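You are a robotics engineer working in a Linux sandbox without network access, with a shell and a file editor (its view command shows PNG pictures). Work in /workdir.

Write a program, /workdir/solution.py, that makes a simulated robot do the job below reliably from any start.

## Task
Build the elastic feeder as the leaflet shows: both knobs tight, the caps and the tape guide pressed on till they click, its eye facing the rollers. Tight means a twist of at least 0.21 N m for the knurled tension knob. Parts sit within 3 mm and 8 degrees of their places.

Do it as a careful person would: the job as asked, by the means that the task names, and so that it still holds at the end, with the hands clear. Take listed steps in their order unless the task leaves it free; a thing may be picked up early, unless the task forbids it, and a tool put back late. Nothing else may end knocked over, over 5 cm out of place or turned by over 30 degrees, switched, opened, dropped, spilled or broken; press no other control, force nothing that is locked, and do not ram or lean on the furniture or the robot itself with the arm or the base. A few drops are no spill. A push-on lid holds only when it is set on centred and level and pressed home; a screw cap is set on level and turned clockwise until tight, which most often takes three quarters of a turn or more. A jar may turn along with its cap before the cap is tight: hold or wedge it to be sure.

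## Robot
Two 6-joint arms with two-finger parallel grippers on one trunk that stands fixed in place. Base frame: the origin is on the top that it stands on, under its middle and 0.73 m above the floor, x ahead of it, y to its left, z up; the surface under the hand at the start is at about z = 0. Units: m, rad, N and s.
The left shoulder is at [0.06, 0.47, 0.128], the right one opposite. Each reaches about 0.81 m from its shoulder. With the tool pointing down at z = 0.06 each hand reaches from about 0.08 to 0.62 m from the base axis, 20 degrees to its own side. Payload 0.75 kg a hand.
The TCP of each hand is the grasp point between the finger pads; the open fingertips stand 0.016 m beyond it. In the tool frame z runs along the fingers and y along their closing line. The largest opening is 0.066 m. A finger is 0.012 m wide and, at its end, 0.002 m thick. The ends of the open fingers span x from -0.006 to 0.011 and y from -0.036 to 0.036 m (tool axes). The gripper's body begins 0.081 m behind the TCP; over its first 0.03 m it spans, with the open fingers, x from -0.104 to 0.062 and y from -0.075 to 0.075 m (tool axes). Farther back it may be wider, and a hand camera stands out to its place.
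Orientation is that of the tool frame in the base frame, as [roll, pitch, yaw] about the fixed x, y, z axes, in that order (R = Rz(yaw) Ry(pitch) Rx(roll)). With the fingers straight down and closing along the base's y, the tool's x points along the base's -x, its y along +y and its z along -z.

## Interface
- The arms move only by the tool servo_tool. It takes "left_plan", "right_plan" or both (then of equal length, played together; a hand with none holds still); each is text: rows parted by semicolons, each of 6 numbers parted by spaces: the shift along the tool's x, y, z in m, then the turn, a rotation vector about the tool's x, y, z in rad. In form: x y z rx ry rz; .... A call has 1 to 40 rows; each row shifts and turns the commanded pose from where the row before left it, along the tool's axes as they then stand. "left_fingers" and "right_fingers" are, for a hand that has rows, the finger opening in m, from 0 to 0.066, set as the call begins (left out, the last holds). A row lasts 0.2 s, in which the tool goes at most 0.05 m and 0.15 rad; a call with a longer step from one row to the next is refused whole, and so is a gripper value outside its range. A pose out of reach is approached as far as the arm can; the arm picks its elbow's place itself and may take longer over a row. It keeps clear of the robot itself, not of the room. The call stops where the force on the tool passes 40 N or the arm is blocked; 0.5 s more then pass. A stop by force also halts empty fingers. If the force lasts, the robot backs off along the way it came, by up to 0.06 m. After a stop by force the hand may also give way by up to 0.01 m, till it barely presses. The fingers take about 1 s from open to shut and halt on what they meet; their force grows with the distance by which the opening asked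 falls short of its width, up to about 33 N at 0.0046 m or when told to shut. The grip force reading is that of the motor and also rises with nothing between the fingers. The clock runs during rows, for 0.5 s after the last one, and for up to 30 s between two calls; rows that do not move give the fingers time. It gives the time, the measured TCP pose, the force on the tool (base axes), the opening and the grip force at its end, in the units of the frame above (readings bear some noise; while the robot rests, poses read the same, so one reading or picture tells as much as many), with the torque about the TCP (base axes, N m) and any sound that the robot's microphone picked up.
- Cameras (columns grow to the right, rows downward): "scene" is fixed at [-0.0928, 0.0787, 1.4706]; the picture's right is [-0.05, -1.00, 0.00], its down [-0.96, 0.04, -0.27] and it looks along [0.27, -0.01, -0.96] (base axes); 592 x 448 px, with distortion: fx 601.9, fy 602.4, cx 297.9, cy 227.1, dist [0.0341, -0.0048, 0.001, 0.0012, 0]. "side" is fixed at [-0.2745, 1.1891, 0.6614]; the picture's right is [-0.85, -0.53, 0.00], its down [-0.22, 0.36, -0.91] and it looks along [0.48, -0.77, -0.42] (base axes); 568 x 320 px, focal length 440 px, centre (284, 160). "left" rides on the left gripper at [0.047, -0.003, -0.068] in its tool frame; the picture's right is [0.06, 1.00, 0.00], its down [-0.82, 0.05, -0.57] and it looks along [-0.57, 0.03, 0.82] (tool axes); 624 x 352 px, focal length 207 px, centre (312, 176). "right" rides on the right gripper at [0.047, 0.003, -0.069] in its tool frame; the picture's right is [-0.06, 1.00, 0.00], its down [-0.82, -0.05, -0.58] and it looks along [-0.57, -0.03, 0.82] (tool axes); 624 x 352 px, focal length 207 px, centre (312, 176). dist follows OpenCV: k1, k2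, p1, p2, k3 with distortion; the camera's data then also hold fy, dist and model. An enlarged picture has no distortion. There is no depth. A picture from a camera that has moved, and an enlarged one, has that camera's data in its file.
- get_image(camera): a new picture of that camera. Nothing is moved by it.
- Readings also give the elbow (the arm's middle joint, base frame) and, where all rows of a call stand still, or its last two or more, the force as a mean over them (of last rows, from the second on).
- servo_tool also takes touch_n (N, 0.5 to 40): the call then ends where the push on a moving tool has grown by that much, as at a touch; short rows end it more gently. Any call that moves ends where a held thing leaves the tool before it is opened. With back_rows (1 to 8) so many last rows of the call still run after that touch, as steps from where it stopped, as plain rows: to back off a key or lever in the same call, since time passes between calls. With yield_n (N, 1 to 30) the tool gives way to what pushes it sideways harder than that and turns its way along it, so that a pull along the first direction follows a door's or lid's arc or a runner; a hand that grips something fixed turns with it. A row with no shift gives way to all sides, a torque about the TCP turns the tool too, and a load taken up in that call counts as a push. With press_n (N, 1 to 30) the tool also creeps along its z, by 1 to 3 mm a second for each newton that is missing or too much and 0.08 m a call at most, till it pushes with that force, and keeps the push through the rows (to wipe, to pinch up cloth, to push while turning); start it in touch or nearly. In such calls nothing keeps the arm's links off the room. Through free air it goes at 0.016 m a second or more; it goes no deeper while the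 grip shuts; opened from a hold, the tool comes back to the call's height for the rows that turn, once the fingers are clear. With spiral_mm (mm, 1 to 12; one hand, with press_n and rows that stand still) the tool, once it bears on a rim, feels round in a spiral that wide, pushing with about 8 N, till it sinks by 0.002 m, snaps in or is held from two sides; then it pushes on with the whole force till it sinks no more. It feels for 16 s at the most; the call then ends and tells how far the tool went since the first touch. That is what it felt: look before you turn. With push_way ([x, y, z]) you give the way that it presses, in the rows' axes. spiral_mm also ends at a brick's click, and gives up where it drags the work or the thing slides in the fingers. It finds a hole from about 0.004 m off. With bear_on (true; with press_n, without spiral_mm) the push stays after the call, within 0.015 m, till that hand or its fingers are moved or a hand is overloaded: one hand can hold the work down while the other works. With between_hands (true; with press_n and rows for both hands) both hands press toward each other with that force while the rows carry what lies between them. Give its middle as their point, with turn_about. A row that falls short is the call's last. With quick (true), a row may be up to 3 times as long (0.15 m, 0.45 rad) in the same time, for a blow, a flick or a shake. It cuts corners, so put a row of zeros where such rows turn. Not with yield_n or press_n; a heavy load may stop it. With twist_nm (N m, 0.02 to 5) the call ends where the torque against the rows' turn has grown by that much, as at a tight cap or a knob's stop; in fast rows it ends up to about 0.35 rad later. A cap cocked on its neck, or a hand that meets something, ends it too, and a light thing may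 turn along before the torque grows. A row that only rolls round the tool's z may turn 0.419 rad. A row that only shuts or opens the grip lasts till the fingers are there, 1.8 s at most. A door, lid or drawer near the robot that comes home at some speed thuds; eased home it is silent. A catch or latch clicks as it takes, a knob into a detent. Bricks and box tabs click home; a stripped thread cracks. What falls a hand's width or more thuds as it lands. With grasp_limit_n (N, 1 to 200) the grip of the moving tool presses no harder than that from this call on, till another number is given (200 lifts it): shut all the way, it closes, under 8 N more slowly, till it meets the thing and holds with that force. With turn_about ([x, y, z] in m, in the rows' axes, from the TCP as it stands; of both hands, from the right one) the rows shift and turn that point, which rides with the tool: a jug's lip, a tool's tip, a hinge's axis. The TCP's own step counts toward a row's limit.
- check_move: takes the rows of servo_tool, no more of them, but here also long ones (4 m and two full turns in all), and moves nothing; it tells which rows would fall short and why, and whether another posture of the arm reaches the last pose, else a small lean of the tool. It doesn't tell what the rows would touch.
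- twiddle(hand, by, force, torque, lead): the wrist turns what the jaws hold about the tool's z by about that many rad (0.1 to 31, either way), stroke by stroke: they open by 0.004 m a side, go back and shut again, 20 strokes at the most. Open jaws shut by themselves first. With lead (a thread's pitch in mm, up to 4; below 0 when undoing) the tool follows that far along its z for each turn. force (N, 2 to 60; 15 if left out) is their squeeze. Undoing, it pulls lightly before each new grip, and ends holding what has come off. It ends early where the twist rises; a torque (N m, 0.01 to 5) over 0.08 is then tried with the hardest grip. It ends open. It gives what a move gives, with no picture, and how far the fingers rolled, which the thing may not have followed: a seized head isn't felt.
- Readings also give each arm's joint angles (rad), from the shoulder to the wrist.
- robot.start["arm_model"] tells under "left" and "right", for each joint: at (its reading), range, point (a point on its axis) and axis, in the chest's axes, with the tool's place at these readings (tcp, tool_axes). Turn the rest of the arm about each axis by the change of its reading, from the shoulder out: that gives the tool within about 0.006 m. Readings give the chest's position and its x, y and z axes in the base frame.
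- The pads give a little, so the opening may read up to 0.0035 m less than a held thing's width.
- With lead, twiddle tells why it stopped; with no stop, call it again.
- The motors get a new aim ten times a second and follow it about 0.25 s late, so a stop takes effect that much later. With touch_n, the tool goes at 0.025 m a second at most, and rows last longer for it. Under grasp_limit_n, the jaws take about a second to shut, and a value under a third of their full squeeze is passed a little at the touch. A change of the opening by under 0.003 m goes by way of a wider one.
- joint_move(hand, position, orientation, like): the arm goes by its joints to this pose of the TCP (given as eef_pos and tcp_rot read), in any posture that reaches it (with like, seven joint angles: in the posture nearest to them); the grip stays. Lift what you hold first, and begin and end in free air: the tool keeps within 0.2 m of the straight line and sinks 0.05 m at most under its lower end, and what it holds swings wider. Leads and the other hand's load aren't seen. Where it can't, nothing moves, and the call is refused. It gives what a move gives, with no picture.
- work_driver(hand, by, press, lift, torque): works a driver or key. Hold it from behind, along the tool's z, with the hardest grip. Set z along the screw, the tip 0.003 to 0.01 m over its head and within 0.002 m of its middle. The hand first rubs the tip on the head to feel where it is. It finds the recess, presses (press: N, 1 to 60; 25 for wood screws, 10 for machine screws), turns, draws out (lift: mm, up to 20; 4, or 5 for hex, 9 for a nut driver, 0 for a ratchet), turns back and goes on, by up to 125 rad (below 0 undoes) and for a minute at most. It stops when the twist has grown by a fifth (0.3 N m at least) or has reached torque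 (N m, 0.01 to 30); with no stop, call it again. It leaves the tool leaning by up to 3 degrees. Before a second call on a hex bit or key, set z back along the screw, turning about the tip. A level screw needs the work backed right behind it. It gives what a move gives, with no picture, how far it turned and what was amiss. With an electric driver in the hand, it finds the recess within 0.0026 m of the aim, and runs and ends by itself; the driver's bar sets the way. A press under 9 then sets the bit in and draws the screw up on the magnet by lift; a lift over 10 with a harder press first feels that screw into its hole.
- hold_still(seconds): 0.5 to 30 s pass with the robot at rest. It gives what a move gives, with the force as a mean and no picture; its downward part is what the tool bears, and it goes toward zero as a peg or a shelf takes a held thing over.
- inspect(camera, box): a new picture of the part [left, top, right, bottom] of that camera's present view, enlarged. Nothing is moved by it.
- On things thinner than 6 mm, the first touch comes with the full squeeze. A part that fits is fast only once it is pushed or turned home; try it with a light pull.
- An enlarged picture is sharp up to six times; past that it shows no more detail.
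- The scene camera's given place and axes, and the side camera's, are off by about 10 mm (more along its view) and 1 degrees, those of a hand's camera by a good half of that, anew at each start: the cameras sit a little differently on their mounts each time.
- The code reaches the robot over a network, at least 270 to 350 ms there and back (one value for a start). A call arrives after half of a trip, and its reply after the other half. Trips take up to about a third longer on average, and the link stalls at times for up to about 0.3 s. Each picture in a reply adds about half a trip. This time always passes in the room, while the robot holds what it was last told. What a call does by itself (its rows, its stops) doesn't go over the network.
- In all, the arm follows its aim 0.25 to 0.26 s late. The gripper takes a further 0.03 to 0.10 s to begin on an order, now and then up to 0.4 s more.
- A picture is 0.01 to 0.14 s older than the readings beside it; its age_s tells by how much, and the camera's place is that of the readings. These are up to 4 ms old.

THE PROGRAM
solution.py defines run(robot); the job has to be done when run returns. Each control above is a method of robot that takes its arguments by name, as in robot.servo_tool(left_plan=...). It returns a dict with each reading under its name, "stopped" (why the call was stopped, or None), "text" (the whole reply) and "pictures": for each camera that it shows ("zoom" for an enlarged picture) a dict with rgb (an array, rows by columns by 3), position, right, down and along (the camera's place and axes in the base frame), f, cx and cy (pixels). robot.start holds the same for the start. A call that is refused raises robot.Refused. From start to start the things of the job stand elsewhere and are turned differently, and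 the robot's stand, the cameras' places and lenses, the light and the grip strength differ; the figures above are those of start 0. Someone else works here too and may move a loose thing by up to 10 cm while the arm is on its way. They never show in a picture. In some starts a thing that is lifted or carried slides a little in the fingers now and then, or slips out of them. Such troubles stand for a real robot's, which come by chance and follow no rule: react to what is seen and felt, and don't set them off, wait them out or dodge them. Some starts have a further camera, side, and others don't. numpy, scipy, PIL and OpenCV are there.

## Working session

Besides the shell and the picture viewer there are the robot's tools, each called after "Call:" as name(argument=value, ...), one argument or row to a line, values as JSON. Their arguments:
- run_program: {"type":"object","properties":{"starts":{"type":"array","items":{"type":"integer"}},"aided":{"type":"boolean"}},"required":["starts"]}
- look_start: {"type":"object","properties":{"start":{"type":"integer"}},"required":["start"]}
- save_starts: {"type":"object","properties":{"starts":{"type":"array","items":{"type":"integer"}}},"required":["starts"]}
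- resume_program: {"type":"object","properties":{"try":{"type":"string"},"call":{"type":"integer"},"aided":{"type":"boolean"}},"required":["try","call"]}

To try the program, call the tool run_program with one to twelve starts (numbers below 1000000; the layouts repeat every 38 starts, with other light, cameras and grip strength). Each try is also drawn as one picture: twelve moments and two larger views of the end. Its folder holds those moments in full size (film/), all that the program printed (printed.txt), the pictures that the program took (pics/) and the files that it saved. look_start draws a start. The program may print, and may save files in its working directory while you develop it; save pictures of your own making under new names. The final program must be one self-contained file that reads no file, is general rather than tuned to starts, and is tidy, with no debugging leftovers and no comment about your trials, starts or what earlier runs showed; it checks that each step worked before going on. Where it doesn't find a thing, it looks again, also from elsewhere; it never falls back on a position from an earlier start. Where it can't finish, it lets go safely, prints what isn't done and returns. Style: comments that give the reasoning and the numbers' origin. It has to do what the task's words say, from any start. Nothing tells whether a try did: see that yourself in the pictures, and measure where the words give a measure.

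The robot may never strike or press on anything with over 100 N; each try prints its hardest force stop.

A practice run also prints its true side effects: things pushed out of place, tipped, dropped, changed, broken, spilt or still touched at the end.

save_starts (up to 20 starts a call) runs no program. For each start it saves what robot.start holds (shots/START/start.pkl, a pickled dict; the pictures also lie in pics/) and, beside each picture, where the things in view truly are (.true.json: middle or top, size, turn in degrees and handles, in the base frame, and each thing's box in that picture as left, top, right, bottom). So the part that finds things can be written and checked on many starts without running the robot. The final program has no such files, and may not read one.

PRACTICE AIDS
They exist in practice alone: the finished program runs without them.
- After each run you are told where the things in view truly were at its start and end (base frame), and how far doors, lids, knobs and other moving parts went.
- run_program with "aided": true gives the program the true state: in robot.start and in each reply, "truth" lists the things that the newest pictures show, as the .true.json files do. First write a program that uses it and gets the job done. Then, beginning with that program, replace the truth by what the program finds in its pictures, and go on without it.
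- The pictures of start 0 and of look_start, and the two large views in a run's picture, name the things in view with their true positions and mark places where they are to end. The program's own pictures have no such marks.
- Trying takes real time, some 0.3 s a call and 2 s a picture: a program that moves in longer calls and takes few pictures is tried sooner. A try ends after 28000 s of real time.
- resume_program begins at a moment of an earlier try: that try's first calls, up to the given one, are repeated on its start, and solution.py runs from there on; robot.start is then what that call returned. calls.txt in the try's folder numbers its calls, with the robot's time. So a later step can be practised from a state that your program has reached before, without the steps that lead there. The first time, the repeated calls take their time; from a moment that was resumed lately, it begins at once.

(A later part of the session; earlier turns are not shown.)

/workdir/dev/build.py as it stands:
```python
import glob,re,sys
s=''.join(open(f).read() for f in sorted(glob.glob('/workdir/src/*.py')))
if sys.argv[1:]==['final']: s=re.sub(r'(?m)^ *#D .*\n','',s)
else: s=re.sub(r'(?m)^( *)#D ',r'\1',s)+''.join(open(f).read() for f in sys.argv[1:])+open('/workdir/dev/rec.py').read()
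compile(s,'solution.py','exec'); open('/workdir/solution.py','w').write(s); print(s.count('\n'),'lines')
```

```bash
cd /workdir; sed -n 270,345p src/h_work.py; cat src/c_arm.py
```

```text
                arm.jump(shifted(pose @ grip, UP * arm.miss(pose @ grip)[2]))
            self.check(arm)
            if np.linalg.norm(arm.miss(pose @ grip)[:3]) < 2.5 * MM:
                break
            arm.rise(rise_over(part) + 0.012)
        self.shut_on(arm, part)
        arm.load, arm.grip, part.crispness = part, inverse(pose) @ arm.pose, 0.0
        return pose

    def shut_on(self, arm, part):
        opening = arm.width
        arm.set_fingers(0)
        if not arm.holds(part):
            arm.set_fingers(opening)
            raise Setback("the fingers missed the %s" % part.kind)

    def pick(self, carry, winding):
        arm, part = carry.arm, carry.part
        planned = part.pose
        self.travel(arm, shifted(part.pose @ carry.grip, UP * max(rise_over(part) + 0.03, 0.065)), opening_for(part, carry.source.gap))
        self.table.absorb(arm.look(), around(part.position, 0.1))
        if part not in self.table.loose:
            raise Setback("the %s has gone" % part.kind)
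        pose = self.see_loose(arm, part, 10 * MM)
        if winding and part.winding != winding:
            raise Setback("this spool isn't the %s one" % winding)
        site = Surroundings(self.table, part).site(part.pose, carry.source.gap)
        if site.cost(arm, carry.grip) > carry.source.cost(arm, carry.grip) + 2.5 or abs(six_of(inverse(planned) @ part.pose)[5]) > 0.3:
            raise Setback("things lie otherwise than planned")
        self.grasp(arm, part, carry.grip, pose, lambda: self.see_loose(arm, part, 4 * MM))
        self.table.loose.remove(part)
        # From here on the part's frame is turned so that it ends square with its target's.
        arm.grip = frame(turn=about_z(carry.spin)) @ arm.grip
        self.see_load(arm)

    def release(self, arm, gap):
        """Lets go. The push is taken off first, or the hand would lurch down as it opens."""
        part = arm.load
        arm.ease()
        arm.load = None
        arm.set_fingers(opening_for(part, gap))

    def put_down(self, arm, site):
        part = arm.load
        self.travel(arm, shifted(site.pose @ arm.grip, UP * 0.07))
        self.see_load(arm)
        tool = site.pose @ arm.grip
        if not np.isfinite(site.cost(arm, arm.grip)):
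            # A part that has tipped far in the fingers rights itself on the table.
            tool = site.pose @ grip_on(part, yaw_of(arm.grip), 0)
        arm.land(shifted(tool, UP * 0.012))
        self.check(arm)
        arm.go(tool, step=4 * MM, rest=1)
        arm.push(3)
        pose = arm.pose @ inverse(arm.grip)
        part.pose = on_table(*pose[:2, 3], heading(pose[:, 0]) if part.kind in ORIENTED else 0)
        self.release(arm, site.gap)
        self.table.loose.append(part)
        arm.rise(rise_over(part) + 0.02)

    def put_aside(self, arm):
        """Puts the held part down at whichever free place nearby suits the way that it is held."""
        part = arm.load
        self.table.assign(part, None)
        sites = Surroundings(self.table, part).free_sites([arm.pose[:3, 3], SHOULDER[arm.side]])
        options = [(site.cost(arm, grip) + surcharge, yaw, site) for site in sites
                   for yaw in ([0, np.pi] if part.kind in ORIENTED else np.arange(0, 360, 20) * DEG)
                   for grip, surcharge in ((frame(turn=about_z(yaw)) @ arm.grip, 0), (grip_on(part, yaw + yaw_of(arm.grip), 0), 10))]
        cost, yaw, site = min(options, key=lambda option: option[0], default=(np.inf, 0, None))
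        if not np.isfinite(cost):
            raise Unfinished("there is no place to put the %s down" % part.kind)
        arm.grip = frame(turn=about_z(yaw)) @ arm.grip
        self.put_down(arm, site)

    # ------------------------------------------------------------ fitting a part



# ---------------------------------------------------------------- self-calibration

# Each joint's gear has about this much play, which no calibration removes.
PLAY = np.array([0.12, 0.06, 0.06, 0.12, 0.12, 0.13]) * DEG


class Calibration:
    """A Kalman filter over both arms' joint offsets, both hand cameras' mounts and the base's place.

    The readings are off by degrees, but by a steady angle in each joint, and every look at the base
    tells where the camera truly is.
    """
    START = {"left": 0, "right": 12}

    def __init__(self):
        arm = np.r_[np.array([1.5, 1.2, 1.2, 4, 2.5, 3]) * DEG, [7 * MM] * 3, [0.6 * DEG] * 3]
        self.x = np.zeros(27)
        self.covariance = np.diag(np.r_[arm, arm, 1, 1, 1] ** 2)
        self.given_mount = {}

    def offsets(self, side, x=None):
        return (self.x if x is None else x)[self.START[side]:][:6]

    def mount(self, side, x=None):
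        return self.given_mount[side] @ small((self.x if x is None else x)[self.START[side] + 6:][:6])

    def camera(self, side, q, x=None):
        return forward(side, q + self.offsets(side, x)) @ self.mount(side, x)

    @property
    def base(self):
        return on_table(*self.x[24:])

    def place_base(self, place, spread):
        """Forgets where the base was and takes it to be at place (x, y, yaw), give or take spread."""
        self.x[24:] = place
        self.covariance[24:], self.covariance[:, 24:] = 0, 0
        self.loosen_base(spread)

    def loosen_base(self, spread):
        self.covariance[24:, 24:] += np.diag(np.array([spread, spread, spread / BASE_HALF[0]]) ** 2)

    def expect_base(self, side, q):
        """The base's pose in this camera, its slope against the state, and the covariance from play."""
        def pose(x, play=0):
            return inverse(self.camera(side, q + play, x)) @ on_table(*x[24:])

        guess = pose(self.x)
        H = slope(lambda x: six_of(inverse(guess) @ pose(x)), self.x)
        G = H[:, self.START[side]:][:, :6] * PLAY
        return guess, H, G @ G.T + np.diag([0.1 * MM] * 3 + [0.02 * DEG] * 3) ** 2

    def update(self, miss, H, noise):
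        gain = self.covariance @ H.T @ np.linalg.inv(H @ self.covariance @ H.T + noise)
        self.x = self.x + gain @ miss
        self.covariance = self.covariance - gain @ H @ self.covariance
        self.covariance = (self.covariance + self.covariance.T) / 2

    def see_base(self, side, q, picture, reach):
        """Learns from a picture of the base; returns where this camera sees it, or None."""
        guess, H, play = self.expect_base(side, q)
        expected = H @ self.covariance @ H.T + play
        fit = fit_base(picture, guess, expected + np.diag([2 * MM, 2 * MM, 0, 0, 0, 0.5 * DEG]) ** 2, reach)
        if fit is None:
            return None
        pose, information, prior = fit
        # The fit leans on the guess; taking that pull out again leaves what the picture alone says.
        alone = np.linalg.inv(information + prior * 1e-3)
        step = six_of(inverse(guess) @ pose)
        miss = step + alone @ prior @ step
        surprise = miss @ np.linalg.solve(expected + alone, miss)
        if surprise > 25:
            # Far more than chance gives for six numbers: the base, which is loose, has moved.
            self.loosen_base(5 * MM)
        self.update(miss, H, alone + play)
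        #D dbg('base', side, 'surprise %.1f' % surprise, (self.x[24:] * [1e3, 1e3, 1 / DEG]).round(1), (six_of(inverse(self.base) @ picture.pose @ pose) / np.repeat([MM, DEG], 3)).round(1))
        return pose


# ---------------------------------------------------------------- moving an arm

def friction_lag(q, direction):
    """How far each joint's reading stays from its command after a move in the given directions (+1, -1).

    The shoulder's and elbow's friction grows with the weight that they hold up, and they sag.
    """
    elbow_arm = FOREARM * np.sin(q[1] + q[2])
    shoulder_arm = 0.306 * np.sin(q[1] + 0.2) + elbow_arm
    rising = np.array([-0.0024, 0.005, 0.0, -0.002, -0.002, -0.0037])
    falling = np.array([0.0024, 0.008 + 0.078 * shoulder_arm, 0.042 * elbow_arm, 0.002, 0.002, 0.0037])
    return np.where(direction > 0, rising, falling)


# A joint is only turned back for more than this, since crossing its friction costs some accuracy.
WORTH_TURNING = np.array([1, 3, 2, 0.3, 0.3, 0.3]) / 1000
# The joints' stiffness in N m per rad, from pressing on the base and on a tight knob.
STIFFNESS = np.array([61, 320, 280, 111, 53, 15])


class Arm:
    """Moves one arm in true poses: it allows for the readings' offsets and for the joints' friction.

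    aim: the joint readings wanted. command: the robot's commanded pose, which the rows shift.
    trim: what this arm has been found to need on top of that (outward, sideways, up, roll).
    """

    def __init__(self, robot, side, calibration):
        self.robot, self.side, self.calibration = robot, side, calibration
        self.lens = Picture(robot.get_image(camera=side)["pictures"][side])
        start = forward(side, self.counted(robot.start["arm_model"][side]["at"]))
        calibration.given_mount[side] = inverse(start) @ self.lens.pose
        #D dbg('mount', side, (calibration.given_mount[side][:3, 3] / MM).round(2), (apply(inverse(start), robot.start["pictures"][side]["position"]) / MM).round(2))
        self.sounds, self.woods = [], []
        self.direction, self.trim = np.ones(6), np.zeros(4)
        self.take(robot.start)
        self.lose_track()
        # What the hand holds, and the tool's pose in that part's frame.
        self.load, self.grip = None, None

    def counted(self, angles):
        """The third reading stands for no joint, and the left arm counts its waist and rolls the other way."""
        return np.delete(angles, 2) * ([-1, 1, 1, -1, 1, -1] if self.side == "left" else 1)

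    def take(self, reply):
        self.reply, self.width = reply, reply[self.side + "_grip_width"]
        read = frame(reply[self.side + "_eef_pos"], Rotation.from_euler("xyz", reply[self.side + "_tcp_rot"]).as_matrix())
        # Pose and joints are about equally noisy, 0.3 mm at the hand.
        self.q = (joints_for(self.side, read) + self.counted(reply[self.side + "_joint angles"])) / 2
        self.sounds += re.findall("snap|pop", str(reply.get("heard")))
        self.hitch = reply.get("stopped") or "out of reach" in reply["text"] and "a pose was out of reach"

    def lose_track(self):
        """After a hitch the robot commands about the measured pose, but may have backed off by a centimetre."""
        self.aim = self.farthest = self.q
        self.command, self.lost, self.landed = self.command_for(self.q), True, False

    @property
    def pose(self):
        return forward(self.side, self.q + self.calibration.offsets(self.side))

    @property
    def aimed_pose(self):
        return forward(self.side, self.aim + self.calibration.offsets(self.side))

    @property
    def twist(self):
        """The torque about the tool's z, which is the wrist motor's own and has little friction in it."""
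        return abs(forward(self.side, self.q)[:3, 2] @ self.reply[self.side + "_torque"])

    def steady_twist(self):
        """One reading is good to about 0.03 N m; the mean of four to half of that."""
        twists = [self.twist]
        for _ in range(3):
            self.play([np.zeros(6)])
            twists.append(self.twist)
        return np.mean(twists)

    def holds(self, part):
        # The pads give, and a waist is narrower than the rim.
        return -6 * MM < self.width - 2 * part.shape.radius < 2 * MM

    def readings_at(self, pose):
        return joints_for(self.side, pose) - self.calibration.offsets(self.side)

    def reaches(self, pose):
        q = self.readings_at(pose)
        return bool((q > JOINT_LOW).all() and (q < JOINT_HIGH).all())

    def command_for(self, aim):
        """The pose to command so that the joints come to rest at these readings."""
        command = forward(self.side, aim - friction_lag(aim, self.direction) + np.r_[np.zeros(5), self.trim[3]])
        return shifted(command, about_z(aim[0]) @ self.trim[:3])

    def path_through(self, poses, step, start=None):
        """Joint readings along straight lines through the poses; the wrist rolls the way that its range allows."""
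        path, offsets = [self.aim if start is None else start], self.calibration.offsets(self.side)
        for pose in poses:
            first, last = path[-1], self.readings_at(pose)
            origin = forward(self.side, first + offsets)[:3, 3]
            count = int(max(np.linalg.norm(pose[:3, 3] - origin) / step, abs(last - first).max() / 0.11)) + 1
            for share in np.arange(1, count + 1) / count:
                between = forward(self.side, first + (last - first) * share + offsets)
                between[:3, 3] = origin + (pose[:3, 3] - origin) * share
                path.append(np.clip(self.readings_at(between), JOINT_LOW - 0.04, JOINT_HIGH + 0.04))
        return path[1:]

    def aim_at(self, aim):
        """Makes these readings the aim and notes which joints turn back for them; returns the pose to command."""
        onward = (aim - self.farthest) * self.direction
        self.aim, self.farthest, self.landed = aim, np.where((onward > 0) | (onward < -WORTH_TURNING), aim, self.farthest), False
        self.direction = np.where(onward < -WORTH_TURNING, -self.direction, self.direction)
        return self.command_for(aim)

    def follow(self, path, fingers=None, rest=0, **options):
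        """Plays a path of joint readings, each commanded ahead by its friction."""
        self.play([row for aim in path for row in self.rows_to(self.aim_at(aim))] + [np.zeros(6)] * rest, fingers, **options)

    def rows_to(self, command):
        step = six_of(inverse(self.command) @ command)
        count = int(max(np.linalg.norm(step[:3]) / 0.049, np.linalg.norm(step[3:]) / 0.149)) + 1
        if abs(step[:5]).max() < 2e-5:
            # A row that only rolls may be longer.
            step[:5], count = 0, int(abs(step[5]) / 0.41) + 1
        self.command = command
        return [np.r_[turn_by(step[3:] * k / count).T @ step[:3], step[3:]] / count for k in range(count)]

    def play(self, rows, fingers=None, **options):
        if fingers is not None:
            options[self.side + "_fingers"] = float(np.clip(fingers, 0, 0.066))
        for first in range(0, len(rows), 40):
            plan = "; ".join(" ".join("%.6f" % v for v in row) for row in rows[first:first + 40])
            self.take(self.robot.servo_tool(**{self.side + "_plan": plan}, **options))
            #D note_move(self, self.reply, rows, options)
            if self.hitch:
                return self.lose_track()

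    def go(self, pose, step, **options):
        self.follow(self.path_through([pose], step), **options)

    def set_fingers(self, opening):
        """Opens or shuts on the spot; five still rows give the fingers their second."""
        self.play([np.zeros(6)] * 5, opening)

    def push(self, force):
        """Leans on what is under the hand. Each joint aims past by its share, so no force goes sideways."""
        lever = slope(lambda q: forward(self.side, q + self.calibration.offsets(self.side))[2, 3:], self.aim)[0]
        rows = [self.rows_to(self.command_for(self.aim - share * force * lever / STIFFNESS)) for share in (0.6, 0.8, 1)]
        self.play(sum(rows, []) + [np.zeros(6)] * 3)

    def ease(self):
        """Takes a push off by aiming at the height reached, with no joint turning back: that could pull."""
        self.farthest = self.readings_at(shifted(self.aimed_pose, UP * (self.pose - self.aimed_pose)[2, 3]))
        self.follow([self.farthest], rest=1)

    def miss(self, pose):
        """What the hand lacks to be at pose, in the trim's terms; it is taken at the foot of a held part."""
        point = inverse(self.grip)[:3, 3] if self.load else np.zeros(3)
        return np.r_[about_z(-self.aim[0]) @ (apply(pose, point) - apply(self.pose, point)), turn_of(inverse(self.pose) @ pose)[2]]

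    def land(self, pose, way=(), fingers=None):
        """Comes to pose from above and from one side, always alike: then the hand stops within 0.3 mm of where
        it stopped before, while small corrections on the spot get lost in the joints' friction and play."""
        above = shifted(pose, about_z(heading(pose[:3, 3] - SHOULDER[self.side])) @ [0, -6 * MM, 12 * MM])
        if way:
            self.follow(self.path_through([*way, above], 0.03), fingers, rest=1)
        else:
            self.jump(above)
        if not self.hitch:
            self.jump(pose)
        self.landed = not self.hitch
        # The shoulder sinks while it waits, so the height is learnt at once.
        self.trim[2] = np.clip(self.trim[2] + 0.8 * self.landed * self.miss(self.aimed_pose)[2], -0.012, 0.012)

    def settle(self, pose, within):
        """Unless the hand is within that much of pose, lands there, mending the last miss; returns whether it moved."""
        outward, sideways, up, roll = self.miss(pose)
        # The roll counts as a length on the bridge.
        if np.linalg.norm([outward, sideways, roll * 0.03]) < within and abs(up) < 2.5 * MM \
                and np.linalg.norm(turn_of(inverse(self.pose) @ pose)) < 2 * DEG:
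            return False
        self.trim = np.clip(self.trim + self.landed * self.miss(self.aimed_pose) * [0.9, 0.9, 0, 0.9], -0.02, 0.02)
        self.land(pose)
        return True

    def rise(self, by):
        self.go(shifted(self.aimed_pose, UP * by), step=0.015)

    def jump(self, pose):
        """Goes by the joints to pose, which over a few centimetres is straight enough.

        Rows each leave a little error in the robot's commanded pose; this sets it exactly.
        """
        command = self.aim_at(np.clip(self.readings_at(pose), JOINT_LOW - 0.04, JOINT_HIGH + 0.04))
        like = np.insert(self.counted(np.insert(joints_for(self.side, command), 2, 0)), 2, 0)
        try:
            self.take(self.robot.joint_move(hand=self.side, position=command[:3, 3].tolist(), like=like.tolist(),
                                            orientation=Rotation.from_matrix(command[:3, :3]).as_euler("xyz").tolist()))
        except self.robot.Refused:
            # Rows get as near as the arm can.
            return self.play(self.rows_to(command))
        #D note_move(self, self.reply, [], {})
        self.command, self.lost = command, False
        if self.hitch:
            self.lose_track()

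    def look(self, box=None):
        """A picture from this hand (box: a part of it, enlarged) with the camera's calibrated pose."""
        if box is None:
            reply = self.robot.get_image(camera=self.side)
        else:
            reply = self.robot.inspect(camera=self.side, box=[int(v) for v in box])
        picture = Picture(reply["pictures"][self.side if box is None else "zoom"])
        # The arm creeps on after a move, so the joints are taken from the picture's own pose.
        self.q = joints_for(self.side, picture.pose @ inverse(self.calibration.given_mount[self.side]))
        picture.pose = self.calibration.camera(self.side, self.q)
        wood = picture.wood_colour() if box is None else None
        if wood is not None:
            self.woods.append(wood)
        picture.balance(np.median(self.woods, 0) if self.woods else np.log(picture.rgb.mean((0, 1)) + 5))
        #D note_picture(picture, self)
        return picture

    def zoom_on(self, shape, pose, slack):
        """An enlarged picture of a shape at this pose, with slack round it."""
        camera = self.calibration.camera(self.side, self.q)
        local = apply(inverse(camera) @ pose, np.vstack([shape.foot, shape.foot + UP * shape.top]))
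        at, size = self.lens.pixels(local), self.lens.size
        low, high = at.min(0), at.max(0)
        # Pictures stay sharp up to six times.
        half = np.clip((((high - low) / 2 + slack * self.lens.focal / local[:, 2].mean()) / size).max(), 1 / 12, 1 / 2) * size
        middle = np.clip((low + high) / 2, half, size - half)
        return self.look(np.r_[middle - half, middle + half].round())


class Overview:
    """The fixed camera over the table; its given pose is corrected once the hands know where the base is."""

    def __init__(self, robot):
        self.robot, self.correction, self.wood = robot, np.eye(4), None

    def look(self, box=None):
        if box is None:
            picture = Picture(self.robot.get_image(camera="scene")["pictures"]["scene"])
            wood = picture.wood_colour()
            self.wood = np.log(picture.rgb.mean((0, 1)) + 5) if wood is None else wood
        else:
            picture = Picture(self.robot.inspect(camera="scene", box=[int(v) for v in box])["pictures"]["zoom"])
        picture.pose = self.correction @ picture.pose
        picture.balance(self.wood)
        #D note_picture(picture, None)
        return picture

    def tiles(self, whole, places):
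        """Enlarged pictures that cover these places; they overlap by more than a part's size."""
        at, size, overlap = whole.project(places), whole.size / 2.6, 30
        at = at[whole.shows(at)]
        if len(at):
            low, high = at.min(0), np.maximum(at.max(0), at.min(0) + size)
            counts = np.ceil((high - low - overlap) / (size - overlap) - 1e-6).astype(int)
            for x in np.linspace(low[0], high[0] - size[0], counts[0]):
                for y in np.linspace(low[1], high[1] - size[1], counts[1]):
                    corner = np.minimum([x, y], whole.size - size)
                    if ((at > corner + overlap / 2) & (at < corner + size - overlap / 2)).all(1).any():
                        yield self.look(np.r_[corner, corner + size])
```

```bash
cd /workdir; python dev/build.py && python dev/undef.py; head -c 1500 solution.py
```

```text
2079 lines
undefined set()
attrs ['CDLL', 'all', 'any', 'append', 'as_euler', 'as_matrix', 'as_rotvec', 'astype', 'copy', 'default_rng', 'dump', 'findall', 'format_exc', 'from_euler', 'from_matrix', 'from_rotvec', 'get', 'get_image', 'inspect', 'inv', 'items', 'join', 'joint_move', 'mallopt', 'max', 'mean', 'min', 'norm', 'pop', 'process_time', 'reduce', 'remove', 'reshape', 'round', 'servo_tool', 'solve', 'sort', 'sum', 'svd', 'time', 'tolist', 'transpose', 'values']
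unused []
import re
from itertools import chain

import cv2
import numpy as np
from scipy.spatial.transform import Rotation

MM = 0.001
DEG = np.pi / 180
UP = np.array([0.0, 0.0, 1.0])


# ---------------------------------------------------------------- frames (4 x 4 matrices)

def frame(position=(0, 0, 0), turn=None):
    T = np.eye(4)
    T[:3, 3] = position
    if turn is not None:
        T[:3, :3] = turn
    return T


def turn_by(vector):
    return cv2.Rodrigues(np.asarray(vector, float))[0]


def turn_of(R):
    return Rotation.from_matrix(R[:3, :3]).as_rotvec()


def about_y(angle):
    c, s = np.cos(angle), np.sin(angle)
    return np.array([[c, 0, s], [0, 1, 0], [-s, 0, c]])


def about_z(angle):
    c, s = np.cos(angle), np.sin(angle)
    return np.array([[c, -s, 0], [s, c, 0], [0, 0, 1]])


def small(six):
    """The frame that is shifted by six[:3] and turned by the vector six[3:]."""
    return frame(six[:3], turn_by(six[3:]))


def six_of(T):
    return np.r_[T[:3, 3], turn_of(T)]


def inverse(T):
    return frame(-T[:3, :3].T @ T[:3, 3], T[:3, :3].T)


def apply(T, points):
    return np.asarray(points) @ T[:3, :3].T + T[:3, 3]


def shifted(T, by):
    return frame(T[:3, 3] + by, T[:3, :3])


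def on_table(x, y, yaw):
    return frame((x, y, 0), about_z(yaw))


def unit(v):
    return v / (np.linalg.norm(v, axis=-1, keepdims=True) + 1e-12)


def wrap(angle):
    return (angle + np.pi) % (2 * np.pi) - np.pi


def heading(v):
    return np.arctan2(v[1], v[0])


def slop
```

Call:
run_program(
  starts=[5,6,7,8,9,11,15,18],
)

```text
start 5: the program ran to its end; ended at 174 s after 85 calls; force stops 0; side effects: fd roller0 is still touched; picture: runs/019_start5/film.png
truly, at the start (base frame, m): feeder base middle [0.209, 0.108, 0.052], turned -10.0 degrees; brake pad middle [0.457, 0.229, 0.004], turned 176.0 degrees; spool plate middle [0.366, 0.341, 0.005], turned 32.0 degrees; black elastic spool middle [0.485, 0.444, 0.026], turned -47.0 degrees; spool collar middle [0.402, 0.1, 0.006], turned 93.0 degrees; brake pad middle [0.219, 0.387, 0.004], turned -179.0 degrees; spool plate middle [0.157, 0.294, 0.005], turned -132.0 degrees; white elastic spool middle [0.387, 0.513, 0.026], turned 76.0 degrees; spool collar middle [0.468, 0.123, 0.006], turned -6.0 degrees; small roller middle [0.459, -0.315, 0.015], turned -37.0 degrees; large roller middle [0.527, -0.204, 0.015], turned 155.0 degrees; small roller middle [0.138, -0.308, 0.015], turned 147.0 degrees; roller bridge middle [0.243, -0.026, 0.005], turned 80.0 degrees; knurled tension knob middle [0.161, -0.108, 0.008], turned 145.0 degrees; knurled tension knob middle [0.583, -0.16, 0.008], turned -110.0 degrees; pin cap middle [0.367, -0.024, 0.009], turned -58.0 degrees
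truly, at the end (base frame, m): feeder base middle [0.209, 0.108, 0.052], turned -10.0 degrees; brake pad middle [0.457, 0.229, 0.004], turned 176.0 degrees; spool plate middle [0.366, 0.341, 0.005], turned 32.0 degrees; black elastic spool middle [0.485, 0.444, 0.026], turned -47.0 degrees; spool collar middle [0.402, 0.1, 0.006], turned 93.0 degrees; brake pad middle [0.219, 0.387, 0.004], turned -179.0 degrees; spool plate middle [0.157, 0.294, 0.005], turned -132.0 degrees; white elastic spool middle [0.387, 0.513, 0.026], turned 76.0 degrees; spool collar middle [0.468, 0.123, 0.006], turned -6.0 degrees; small roller middle [0.265, 0.055, 0.068], turned -116.0 degrees; large roller middle [0.527, -0.204, 0.015], turned 155.0 degrees; small roller middle [0.138, -0.308, 0.015], turned 147.0 degrees; roller bridge middle [0.243, -0.026, 0.005], turned 80.0 degrees; knurled tension knob middle [0.161, -0.108, 0.008], turned 145.0 degrees; knurled tension knob middle [0.583, -0.16, 0.008], turned -110.0 degrees; pin cap middle [0.367, -0.024, 0.009], turned -58.0 degrees
.thread(arm, step)
                           ~~~~~~~~~~~^^^^^^^^^^^
  File "solution.py", line 1803, in thread
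    dbg('entered', step.kind, '%.1f' % ((self.felt_height(arm, base) - step.entry) / MM), 'BLOCKED' * blocked)
                                                                                          ~~~~~~~~~~^~~~~~~~~
TypeError: can't multiply sequence by non-int of type 'numpy.bool'

start 6: the program ran to its end; ended at 182 s after 89 calls; force stops 0; side effects: fd roller0 is still touched; picture: runs/019_start6/film.png
truly, at the start (base frame, m): feeder base middle [0.31, 0.022, 0.052], turned -87.0 degrees; brake pad middle [0.43, 0.117, 0.004], turned -117.0 degrees; spool plate middle [0.238, 0.438, 0.005], turned -86.0 degrees; black elastic spool middle [0.604, 0.329, 0.026], turned 111.0 degrees; spool collar middle [0.352, 0.34, 0.006], turned 127.0 degrees; brake pad middle [0.401, 0.219, 0.004], turned -171.0 degrees; spool plate middle [0.317, 0.448, 0.005], turned 7.0 degrees; white elastic spool middle [0.192, 0.227, 0.026], turned 98.0 degrees; spool collar middle [0.496, 0.364, 0.006], turned 105.0 degrees; small roller middle [0.182, -0.291, 0.015], turned -154.0 degrees; large roller middle [0.252, -0.364, 0.015], turned 78.0 degrees; small roller middle [0.49, -0.088, 0.015], turned 38.0 degrees; roller bridge middle [0.42, -0.394, 0.005], turned -66.0 degrees; knurled tension knob middle [0.29, -0.174, 0.008], turned 97.0 degrees; knurled tension knob middle [0.342, -0.246, 0.008], turned -142.0 degrees; pin cap middle [0.412, 0.015, 0.009], turned 69.0 degrees
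truly, at the end (base frame, m): feeder base middle [0.31, 0.022, 0.052], turned -87.0 degrees; brake pad middle [0.43, 0.117, 0.004], turned -117.0 degrees; spool plate middle [0.238, 0.438, 0.005], turned -86.0 degrees; black elastic spool middle [0.604, 0.329, 0.026], turned 111.0 degrees; spool collar middle [0.352, 0.34, 0.006], turned 127.0 degrees; brake pad middle [0.401, 0.219, 0.004], turned -171.0 degrees; spool plate middle [0.317, 0.448, 0.005], turned 7.0 degrees; white elastic spool middle [0.192, 0.227, 0.026], turned 98.0 degrees; spool collar middle [0.496, 0.364, 0.006], turned 105.0 degrees; small roller middle [0.271, -0.044, 0.07], turned -151.0 degrees; large roller middle [0.252, -0.364, 0.015], turned 78.0 degrees; small roller middle [0.49, -0.088, 0.015], turned 38.0 degrees; roller bridge middle [0.42, -0.394, 0.005], turned -66.0 degrees; knurled tension knob middle [0.29, -0.174, 0.008], turned 97.0 degrees; knurled tension knob middle [0.342, -0.246, 0.008], turned -142.0 degrees; pin cap middle [0.412, 0.015, 0.009], turned 69.0 degrees
.thread(arm, step)
                           ~~~~~~~~~~~^^^^^^^^^^^
  File "solution.py", line 1803, in thread
    dbg('entered', step.kind, '%.1f' % ((self.felt_height(arm, base) - step.entry) / MM), 'BLOCKED' * blocked)
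                                                                                          ~~~~~~~~~~^~~~~~~~~
TypeError: can't multiply sequence by non-int of type 'numpy.bool'

start 7: the program ran to its end; ended at 234 s after 116 calls; force stops 0; side effects: fd roller0 is still touched; picture: runs/019_start7/film.png
truly, at the start (base frame, m): feeder base middle [0.234, 0.006, 0.052], turned -116.0 degrees; brake pad middle [0.425, 0.018, 0.004], turned 176.0 degrees; spool plate middle [0.545, 0.283, 0.005], turned 1.0 degrees; black elastic spool middle [0.398, 0.241, 0.026], turned -60.0 degrees; spool collar middle [0.407, 0.165, 0.006], turned 57.0 degrees; brake pad middle [0.405, 0.11, 0.004], turned -101.0 degrees; spool plate middle [0.367, 0.429, 0.005], turned -52.0 degrees; white elastic spool middle [0.246, 0.38, 0.026], turned -70.0 degrees; spool collar middle [0.426, 0.339, 0.006], turned 89.0 degrees; small roller middle [0.526, -0.38, 0.015], turned -158.0 degrees; large roller middle [0.435, -0.038, 0.015], turned -80.0 degrees; small roller middle [0.428, -0.421, 0.015], turned 5.0 degrees; roller bridge middle [0.397, -0.186, 0.005], turned -81.0 degrees; knurled tension knob middle [0.445, -0.36, 0.008], turned 15.0 degrees; knurled tension knob middle [0.396, -0.247, 0.008], turned 86.0 degrees; pin cap middle [0.19, -0.317, 0.009], turned 86.0 degrees
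truly, at the end (base frame, m): feeder base middle [0.234, 0.006, 0.052], turned -116.0 degrees; brake pad middle [0.425, 0.018, 0.004], turned 176.0 degrees; spool plate middle [0.545, 0.283, 0.005], turned 1.0 degrees; black elastic spool middle [0.398, 0.241, 0.026], turned -60.0 degrees; spool collar middle [0.407, 0.165, 0.006], turned 57.0 degrees; brake pad middle [0.405, 0.11, 0.004], turned -101.0 degrees; spool plate middle [0.367, 0.429, 0.005], turned -52.0 degrees; white elastic spool middle [0.246, 0.38, 0.026], turned -70.0 degrees; spool collar middle [0.426, 0.339, 0.006], turned 89.0 degrees; small roller middle [0.169, -0.032, 0.069], turned -115.0 degrees; large roller middle [0.435, -0.038, 0.015], turned -80.0 degrees; small roller middle [0.428, -0.421, 0.015], turned 5.0 degrees; roller bridge middle [0.397, -0.186, 0.005], turned -81.0 degrees; knurled tension knob middle [0.445, -0.36, 0.008], turned 15.0 degrees; knurled tension knob middle [0.396, -0.247, 0.008], turned 86.0 degrees; pin cap middle [0.19, -0.317, 0.009], turned 86.0 degrees
.thread(arm, step)
                           ~~~~~~~~~~~^^^^^^^^^^^
  File "solution.py", line 1803, in thread
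    dbg('entered', step.kind, '%.1f' % ((self.felt_height(arm, base) - step.entry) / MM), 'BLOCKED' * blocked)
                                                                                          ~~~~~~~~~~^~~~~~~~~
TypeError: can't multiply sequence by non-int of type 'numpy.bool'

start 8: the program ran to its end; ended at 164 s after 81 calls; force stops 0; side effects: fd roller2 is still touched; picture: runs/019_start8/film.png
truly, at the start (base frame, m): feeder base middle [0.225, 0.04, 0.052], turned -90.0 degrees; brake pad middle [0.283, 0.33, 0.004], turned -34.0 degrees; spool plate middle [0.279, 0.506, 0.005], turned -103.0 degrees; black elastic spool middle [0.183, 0.288, 0.026], turned 31.0 degrees; spool collar middle [0.352, -0.004, 0.006], turned -125.0 degrees; brake pad middle [0.263, 0.249, 0.004], turned 147.0 degrees; spool plate middle [0.432, 0.319, 0.005], turned 18.0 degrees; white elastic spool middle [0.192, 0.398, 0.026], turned -73.0 degrees; spool collar middle [0.335, 0.133, 0.006], turned 12.0 degrees; small roller middle [0.355, -0.379, 0.015], turned -129.0 degrees; large roller middle [0.351, 0.186, 0.015], turned 158.0 degrees; small roller middle [0.361, -0.326, 0.015], turned -50.0 degrees; roller bridge middle [0.325, -0.158, 0.005], turned -97.0 degrees; knurled tension knob middle [0.397, -0.259, 0.008], turned 98.0 degrees; knurled tension knob middle [0.375, -0.1, 0.008], turned 35.0 degrees; pin cap middle [0.255, -0.454, 0.009], turned 86.0 degrees
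truly, at the end (base frame, m): feeder base middle [0.225, 0.04, 0.052], turned -90.0 degrees; brake pad middle [0.283, 0.33, 0.004], turned -34.0 degrees; spool plate middle [0.279, 0.506, 0.005], turned -103.0 degrees; black elastic spool middle [0.183, 0.288, 0.026], turned 31.0 degrees; spool collar middle [0.352, -0.004, 0.006], turned -125.0 degrees; brake pad middle [0.263, 0.249, 0.004], turned 147.0 degrees; spool plate middle [0.432, 0.319, 0.005], turned 18.0 degrees; white elastic spool middle [0.192, 0.398, 0.026], turned -73.0 degrees; spool collar middle [0.335, 0.133, 0.006], turned 12.0 degrees; small roller middle [0.355, -0.379, 0.015], turned -129.0 degrees; large roller middle [0.351, 0.186, 0.015], turned 158.0 degrees; small roller middle [0.183, -0.023, 0.068], turned -1.0 degrees; roller bridge middle [0.325, -0.158, 0.005], turned -97.0 degrees; knurled tension knob middle [0.397, -0.259, 0.008], turned 98.0 degrees; knurled tension knob middle [0.375, -0.1, 0.008], turned 35.0 degrees; pin cap middle [0.255, -0.454, 0.009], turned 86.0 degrees
.thread(arm, step)
                           ~~~~~~~~~~~^^^^^^^^^^^
  File "solution.py", line 1803, in thread
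    dbg('entered', step.kind, '%.1f' % ((self.felt_height(arm, base) - step.entry) / MM), 'BLOCKED' * blocked)
                                                                                          ~~~~~~~~~~^~~~~~~~~
TypeError: can't multiply sequence by non-int of type 'numpy.bool'

start 9: the program ran to its end; ended at 181 s after 78 calls; force stops 0; side effects: fd roller2 is still touched; picture: runs/019_start9/film.png
truly, at the start (base frame, m): feeder base middle [0.202, 0.147, 0.052], turned 78.0 degrees; brake pad middle [0.42, 0.28, 0.004], turned 176.0 degrees; spool plate middle [0.398, 0.513, 0.005], turned 78.0 degrees; black elastic spool middle [0.214, 0.557, 0.026], turned -87.0 degrees; spool collar middle [0.416, -0.035, 0.006], turned -64.0 degrees; brake pad middle [0.408, 0.07, 0.004], turned -60.0 degrees; spool plate middle [0.432, 0.387, 0.005], turned 63.0 degrees; white elastic spool middle [0.23, 0.427, 0.026], turned -16.0 degrees; spool collar middle [0.329, 0.32, 0.006], turned 179.0 degrees; small roller middle [0.474, -0.176, 0.015], turned -77.0 degrees; large roller middle [0.36, -0.068, 0.015], turned 11.0 degrees; small roller middle [0.333, -0.129, 0.015], turned 40.0 degrees; roller bridge middle [0.191, -0.053, 0.005], turned 104.0 degrees; knurled tension knob middle [0.444, -0.376, 0.008], turned 47.0 degrees; knurled tension knob middle [0.242, -0.27, 0.008], turned 127.0 degrees; pin cap middle [0.479, -0.235, 0.009], turned -121.0 degrees
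truly, at the end (base frame, m): feeder base middle [0.202, 0.147, 0.052], turned 78.0 degrees; brake pad middle [0.42, 0.28, 0.004], turned 176.0 degrees; spool plate middle [0.398, 0.513, 0.005], turned 78.0 degrees; black elastic spool middle [0.214, 0.557, 0.026], turned -87.0 degrees; spool collar middle [0.416, -0.035, 0.006], turned -64.0 degrees; brake pad middle [0.408, 0.07, 0.004], turned -60.0 degrees; spool plate middle [0.432, 0.387, 0.005], turned 63.0 degrees; white elastic spool middle [0.23, 0.427, 0.026], turned -16.0 degrees; spool collar middle [0.329, 0.32, 0.006], turned 179.0 degrees; small roller middle [0.474, -0.176, 0.015], turned -77.0 degrees; large roller middle [0.36, -0.068, 0.015], turned 11.0 degrees; small roller middle [0.256, 0.199, 0.075], turned 7.0 degrees; roller bridge middle [0.191, -0.053, 0.005], turned 104.0 degrees; knurled tension knob middle [0.444, -0.376, 0.008], turned 47.0 degrees; knurled tension knob middle [0.242, -0.27, 0.008], turned 127.0 degrees; pin cap middle [0.479, -0.235, 0.009], turned -121.0 degrees
.thread(arm, step)
                           ~~~~~~~~~~~^^^^^^^^^^^
  File "solution.py", line 1803, in thread
    dbg('entered', step.kind, '%.1f' % ((self.felt_height(arm, base) - step.entry) / MM), 'BLOCKED' * blocked)
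                                                                                          ~~~~~~~~~~^~~~~~~~~
TypeError: can't multiply sequence by non-int of type 'numpy.bool'

start 11: the program ran to its end; ended at 160 s after 74 calls; force stops 0; side effects: fd roller0 is still touched; picture: runs/019_start11/film.png
truly, at the start (base frame, m): feeder base middle [0.275, -0.06, 0.052], turned -90.0 degrees; brake pad middle [0.397, 0.036, 0.004], turned -81.0 degrees; spool plate middle [0.383, 0.241, 0.005], turned 14.0 degrees; black elastic spool middle [0.076, 0.334, 0.026], turned -11.0 degrees; spool collar middle [0.379, -0.115, 0.006], turned -132.0 degrees; brake pad middle [0.117, 0.208, 0.004], turned -6.0 degrees; spool plate middle [0.377, 0.139, 0.005], turned 24.0 degrees; white elastic spool middle [0.237, 0.153, 0.026], turned 80.0 degrees; spool collar middle [0.179, 0.332, 0.006], turned -75.0 degrees; small roller middle [0.322, -0.424, 0.015], turned -33.0 degrees; large roller middle [0.619, -0.361, 0.015], turned 115.0 degrees; small roller middle [0.198, -0.326, 0.015], turned -84.0 degrees; roller bridge middle [0.468, -0.322, 0.005], turned 63.0 degrees; knurled tension knob middle [0.378, -0.179, 0.008], turned -177.0 degrees; knurled tension knob middle [0.408, -0.25, 0.008], turned 25.0 degrees; pin cap middle [0.129, -0.126, 0.009], turned 75.0 degrees
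truly, at the end (base frame, m): feeder base middle [0.275, -0.06, 0.052], turned -90.0 degrees; brake pad middle [0.397, 0.036, 0.004], turned -81.0 degrees; spool plate middle [0.383, 0.241, 0.005], turned 14.0 degrees; black elastic spool middle [0.076, 0.334, 0.026], turned -11.0 degrees; spool collar middle [0.379, -0.115, 0.006], turned -132.0 degrees; brake pad middle [0.117, 0.208, 0.004], turned -6.0 degrees; spool plate middle [0.377, 0.139, 0.005], turned 24.0 degrees; white elastic spool middle [0.237, 0.153, 0.026], turned 80.0 degrees; spool collar middle [0.179, 0.332, 0.006], turned -75.0 degrees; small roller middle [0.233, -0.123, 0.069], turned 7.0 degrees; large roller middle [0.619, -0.361, 0.015], turned 115.0 degrees; small roller middle [0.198, -0.326, 0.015], turned -84.0 degrees; roller bridge middle [0.468, -0.322, 0.005], turned 63.0 degrees; knurled tension knob middle [0.378, -0.179, 0.008], turned -177.0 degrees; knurled tension knob middle [0.408, -0.25, 0.008], turned 25.0 degrees; pin cap middle [0.129, -0.126, 0.009], turned 75.0 degrees
.thread(arm, step)
                           ~~~~~~~~~~~^^^^^^^^^^^
  File "solution.py", line 1803, in thread
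    dbg('entered', step.kind, '%.1f' % ((self.felt_height(arm, base) - step.entry) / MM), 'BLOCKED' * blocked)
                                                                                          ~~~~~~~~~~^~~~~~~~~
TypeError: can't multiply sequence by non-int of type 'numpy.bool'

start 15: the program ran to its end; ended at 193 s after 110 calls; force stops 0; side effects: fd roller0 is still touched; picture: runs/019_start15/film.png
truly, at the start (base frame, m): feeder base middle [0.209, 0.186, 0.052], turned -17.0 degrees; brake pad middle [0.187, 0.326, 0.004], turned -21.0 degrees; spool plate middle [0.443, 0.249, 0.005], turned 62.0 degrees; black elastic spool middle [0.443, 0.468, 0.026], turned -170.0 degrees; spool collar middle [0.336, 0.35, 0.006], turned -65.0 degrees; brake pad middle [0.426, 0.153, 0.004], turned 2.0 degrees; spool plate middle [0.222, 0.405, 0.005], turned -36.0 degrees; white elastic spool middle [0.33, 0.467, 0.026], turned 23.0 degrees; spool collar middle [0.414, 0.401, 0.006], turned 133.0 degrees; small roller middle [0.471, -0.118, 0.015], turned 110.0 degrees; large roller middle [0.407, -0.096, 0.015], turned 107.0 degrees; small roller middle [0.348, -0.219, 0.015], turned 176.0 degrees; roller bridge middle [0.435, -0.322, 0.005], turned 128.0 degrees; knurled tension knob middle [0.314, -0.136, 0.008], turned -84.0 degrees; knurled tension knob middle [0.45, -0.197, 0.008], turned -54.0 degrees; pin cap middle [0.267, 0.004, 0.009], turned 74.0 degrees
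truly, at the end (base frame, m): feeder base middle [0.209, 0.186, 0.052], turned -17.0 degrees; brake pad middle [0.187, 0.326, 0.004], turned -21.0 degrees; spool plate middle [0.443, 0.249, 0.005], turned 62.0 degrees; black elastic spool middle [0.443, 0.468, 0.026], turned -170.0 degrees; spool collar middle [0.336, 0.35, 0.006], turned -65.0 degrees; brake pad middle [0.426, 0.153, 0.004], turned 2.0 degrees; spool plate middle [0.222, 0.405, 0.005], turned -36.0 degrees; white elastic spool middle [0.33, 0.467, 0.026], turned 23.0 degrees; spool collar middle [0.414, 0.401, 0.006], turned 133.0 degrees; small roller middle [0.259, 0.131, 0.076], turned 152.0 degrees; large roller middle [0.407, -0.096, 0.015], turned 107.0 degrees; small roller middle [0.348, -0.219, 0.015], turned 176.0 degrees; roller bridge middle [0.435, -0.322, 0.005], turned 128.0 degrees; knurled tension knob middle [0.314, -0.136, 0.008], turned -84.0 degrees; knurled tension knob middle [0.45, -0.197, 0.008], turned -54.0 degrees; pin cap middle [0.267, 0.004, 0.009], turned 74.0 degrees
.thread(arm, step)
                           ~~~~~~~~~~~^^^^^^^^^^^
  File "solution.py", line 1803, in thread
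    dbg('entered', step.kind, '%.1f' % ((self.felt_height(arm, base) - step.entry) / MM), 'BLOCKED' * blocked)
                                                                                          ~~~~~~~~~~^~~~~~~~~
TypeError: can't multiply sequence by non-int of type 'numpy.bool'

start 18: the program ran to its end; ended at 166 s after 78 calls; force stops 0; side effects: fd roller0 is still touched; picture: runs/019_start18/film.png
truly, at the start (base frame, m): feeder base middle [0.42, -0.003, 0.052], turned -99.0 degrees; brake pad middle [0.267, 0.349, 0.004], turned -134.0 degrees; spool plate middle [0.236, 0.016, 0.005], turned -74.0 degrees; black elastic spool middle [0.535, 0.265, 0.026], turned 89.0 degrees; spool collar middle [0.617, 0.309, 0.006], turned 92.0 degrees; brake pad middle [0.371, 0.398, 0.004], turned -21.0 degrees; spool plate middle [0.322, 0.205, 0.005], turned -175.0 degrees; white elastic spool middle [0.129, 0.017, 0.026], turned 44.0 degrees; spool collar middle [0.155, 0.301, 0.006], turned -171.0 degrees; small roller middle [0.417, -0.388, 0.015], turned 52.0 degrees; large roller middle [0.271, -0.227, 0.015], turned -59.0 degrees; small roller middle [0.557, -0.282, 0.015], turned -2.0 degrees; roller bridge middle [0.189, -0.36, 0.005], turned -7.0 degrees; knurled tension knob middle [0.337, -0.264, 0.008], turned -63.0 degrees; knurled tension knob middle [0.445, -0.204, 0.008], turned 16.0 degrees; pin cap middle [0.277, -0.133, 0.009], turned -110.0 degrees
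truly, at the end (base frame, m): feeder base middle [0.42, -0.003, 0.052], turned -99.0 degrees; brake pad middle [0.267, 0.349, 0.004], turned -134.0 degrees; spool plate middle [0.236, 0.016, 0.005], turned -74.0 degrees; black elastic spool middle [0.535, 0.265, 0.026], turned 89.0 degrees; spool collar middle [0.617, 0.309, 0.006], turned 92.0 degrees; brake pad middle [0.371, 0.398, 0.004], turned -21.0 degrees; spool plate middle [0.322, 0.205, 0.005], turned -175.0 degrees; white elastic spool middle [0.129, 0.017, 0.026], turned 44.0 degrees; spool collar middle [0.155, 0.301, 0.006], turned -171.0 degrees; small roller middle [0.369, -0.059, 0.07], turned 84.0 degrees; large roller middle [0.271, -0.227, 0.015], turned -59.0 degrees; small roller middle [0.557, -0.282, 0.015], turned -2.0 degrees; roller bridge middle [0.189, -0.36, 0.005], turned -7.0 degrees; knurled tension knob middle [0.337, -0.264, 0.008], turned -63.0 degrees; knurled tension knob middle [0.445, -0.204, 0.008], turned 16.0 degrees; pin cap middle [0.277, -0.133, 0.009], turned -110.0 degrees
.thread(arm, step)
                           ~~~~~~~~~~~^^^^^^^^^^^
  File "solution.py", line 1803, in thread
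    dbg('entered', step.kind, '%.1f' % ((self.felt_height(arm, base) - step.entry) / MM), 'BLOCKED' * blocked)
                                                                                          ~~~~~~~~~~^~~~~~~~~
TypeError: can't multiply sequence by non-int of type 'numpy.bool'
```

```bash
cd /workdir; sed -i "s/'BLOCKED' \* blocked/'BLOCKED' if blocked else ''/" src/h_work.py; grep -n "#D" src/*.py | grep "' \*" ; for s in 9 15 7; do echo == $s; tail -28 runs/019_start$s/dbg.txt | cut -c1-200; done
```

```text
== 9
[77] base left surprise 0.8 [202.6 146.2  78.6] [-0.2 -0.5  0.3 -0.   0.   0. ]
[77] offset [0.1  0.23] miss 0.25 over entry 6.0 [-0.1  0.1  0.1]
[78]   . l 0 [258. 201.  83.] err [ 1.2 -0.7  5. ] F [-3.  7. 16.] w 22.8 t [  0.   0.  -3. -10.]  
[78] Traceback (most recent call last):
  File "solution.py", line 2074, in run
    try: _run(Rec(robot))
         ~~~~^^^^^^^^^^^^
  File "solution.py", line 2031, in run
    job.build()
    ~~~~~~~~~^^
  File "solution.py", line 2017, in build
    self.insist(lambda: self.attempt(step))
    ~~~~~~~~~~~^^^^^^^^^^^^^^^^^^^^^^^^^^^^
  File "solution.py", line 2006, in insist
    if action():
       ~~~~~~^^
  File "solution.py", line 2017, in <lambda>
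    self.insist(lambda: self.attempt(step))
                        ~~~~~~~~~~~~^^^^^^
  File "solution.py", line 1970, in attempt
    part, base = arm.load, self.thread(arm, step)
                           ~~~~~~~~~~~^^^^^^^^^^^
  File "solution.py", line 1803, in thread
    dbg('entered', step.kind, '%.1f' % ((self.felt_height(arm, base) - step.entry) / MM), 'BLOCKED' * blocked)
                                                                                          ~~~~~~~~~~^~~~~~~~~
TypeError: can't multiply sequence by non-int of type 'numpy.bool'

[78] real 126 cpu 20
== 15
[109] base right surprise 0.5 [208.1 181.9 -16.5] [-0.1  0.1  0.   0.  -0.  -0. ]
[109] offset [-0.08  0.2 ] miss 0.22 over entry 4.7 [-0.3 -0.   0.1]
[110]   . r 0 [259. 127.  85.] err [1.4 2.3 6.4] F [ 1.  1. 13.] w 22.6 t [ 1.  0.  1. -1.]  
[110] Traceback (most recent call last):
  File "solution.py", line 2074, in run
    try: _run(Rec(robot))
         ~~~~^^^^^^^^^^^^
  File "solution.py", line 2031, in run
    job.build()
    ~~~~~~~~~^^
  File "solution.py", line 2017, in build
    self.insist(lambda: self.attempt(step))
    ~~~~~~~~~~~^^^^^^^^^^^^^^^^^^^^^^^^^^^^
  File "solution.py", line 2006, in insist
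    if action():
       ~~~~~~^^
  File "solution.py", line 2017, in <lambda>
    self.insist(lambda: self.attempt(step))
                        ~~~~~~~~~~~~^^^^^^
  File "solution.py", line 1970, in attempt
    part, base = arm.load, self.thread(arm, step)
                           ~~~~~~~~~~~^^^^^^^^^^^
  File "solution.py", line 1803, in thread
    dbg('entered', step.kind, '%.1f' % ((self.felt_height(arm, base) - step.entry) / MM), 'BLOCKED' * blocked)
                                                                                          ~~~~~~~~~~^~~~~~~~~
TypeError: can't multiply sequence by non-int of type 'numpy.bool'

[110] real 154 cpu 21
== 7
[115] base right surprise 0.0 [ 233.4    5.1 -115.9] [-0.1  0.1 -0.   0.   0.   0. ]
[115] offset [ 0.01 -0.09] miss 0.09 over entry 4.5 [-0.1  0.2  0. ]
[116]   . r 0 [168. -32.  77.] err [ 0.4 -0.7  0. ] F [ 0. -0.  2.] w 22.8 t [-0. -1. -1. -2.]  
[116] Traceback (most recent call last):
  File "solution.py", line 2074, in run
    try: _run(Rec(robot))
         ~~~~^^^^^^^^^^^^
  File "solution.py", line 2031, in run
    job.build()
    ~~~~~~~~~^^
  File "solution.py", line 2017, in build
    self.insist(lambda: self.attempt(step))
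    ~~~~~~~~~~~^^^^^^^^^^^^^^^^^^^^^^^^^^^^
  File "solution.py", line 2006, in insist
    if action():
       ~~~~~~^^
  File "solution.py", line 2017, in <lambda>
    self.insist(lambda: self.attempt(step))
                        ~~~~~~~~~~~~^^^^^^
  File "solution.py", line 1970, in attempt
    part, base = arm.load, self.thread(arm, step)
                           ~~~~~~~~~~~^^^^^^^^^^^
  File "solution.py", line 1803, in thread
    dbg('entered', step.kind, '%.1f' % ((self.felt_height(arm, base) - step.entry) / MM), 'BLOCKED' * blocked)
                                                                                          ~~~~~~~~~~^~~~~~~~~
TypeError: can't multiply sequence by non-int of type 'numpy.bool'

[116] real 178 cpu 33
```

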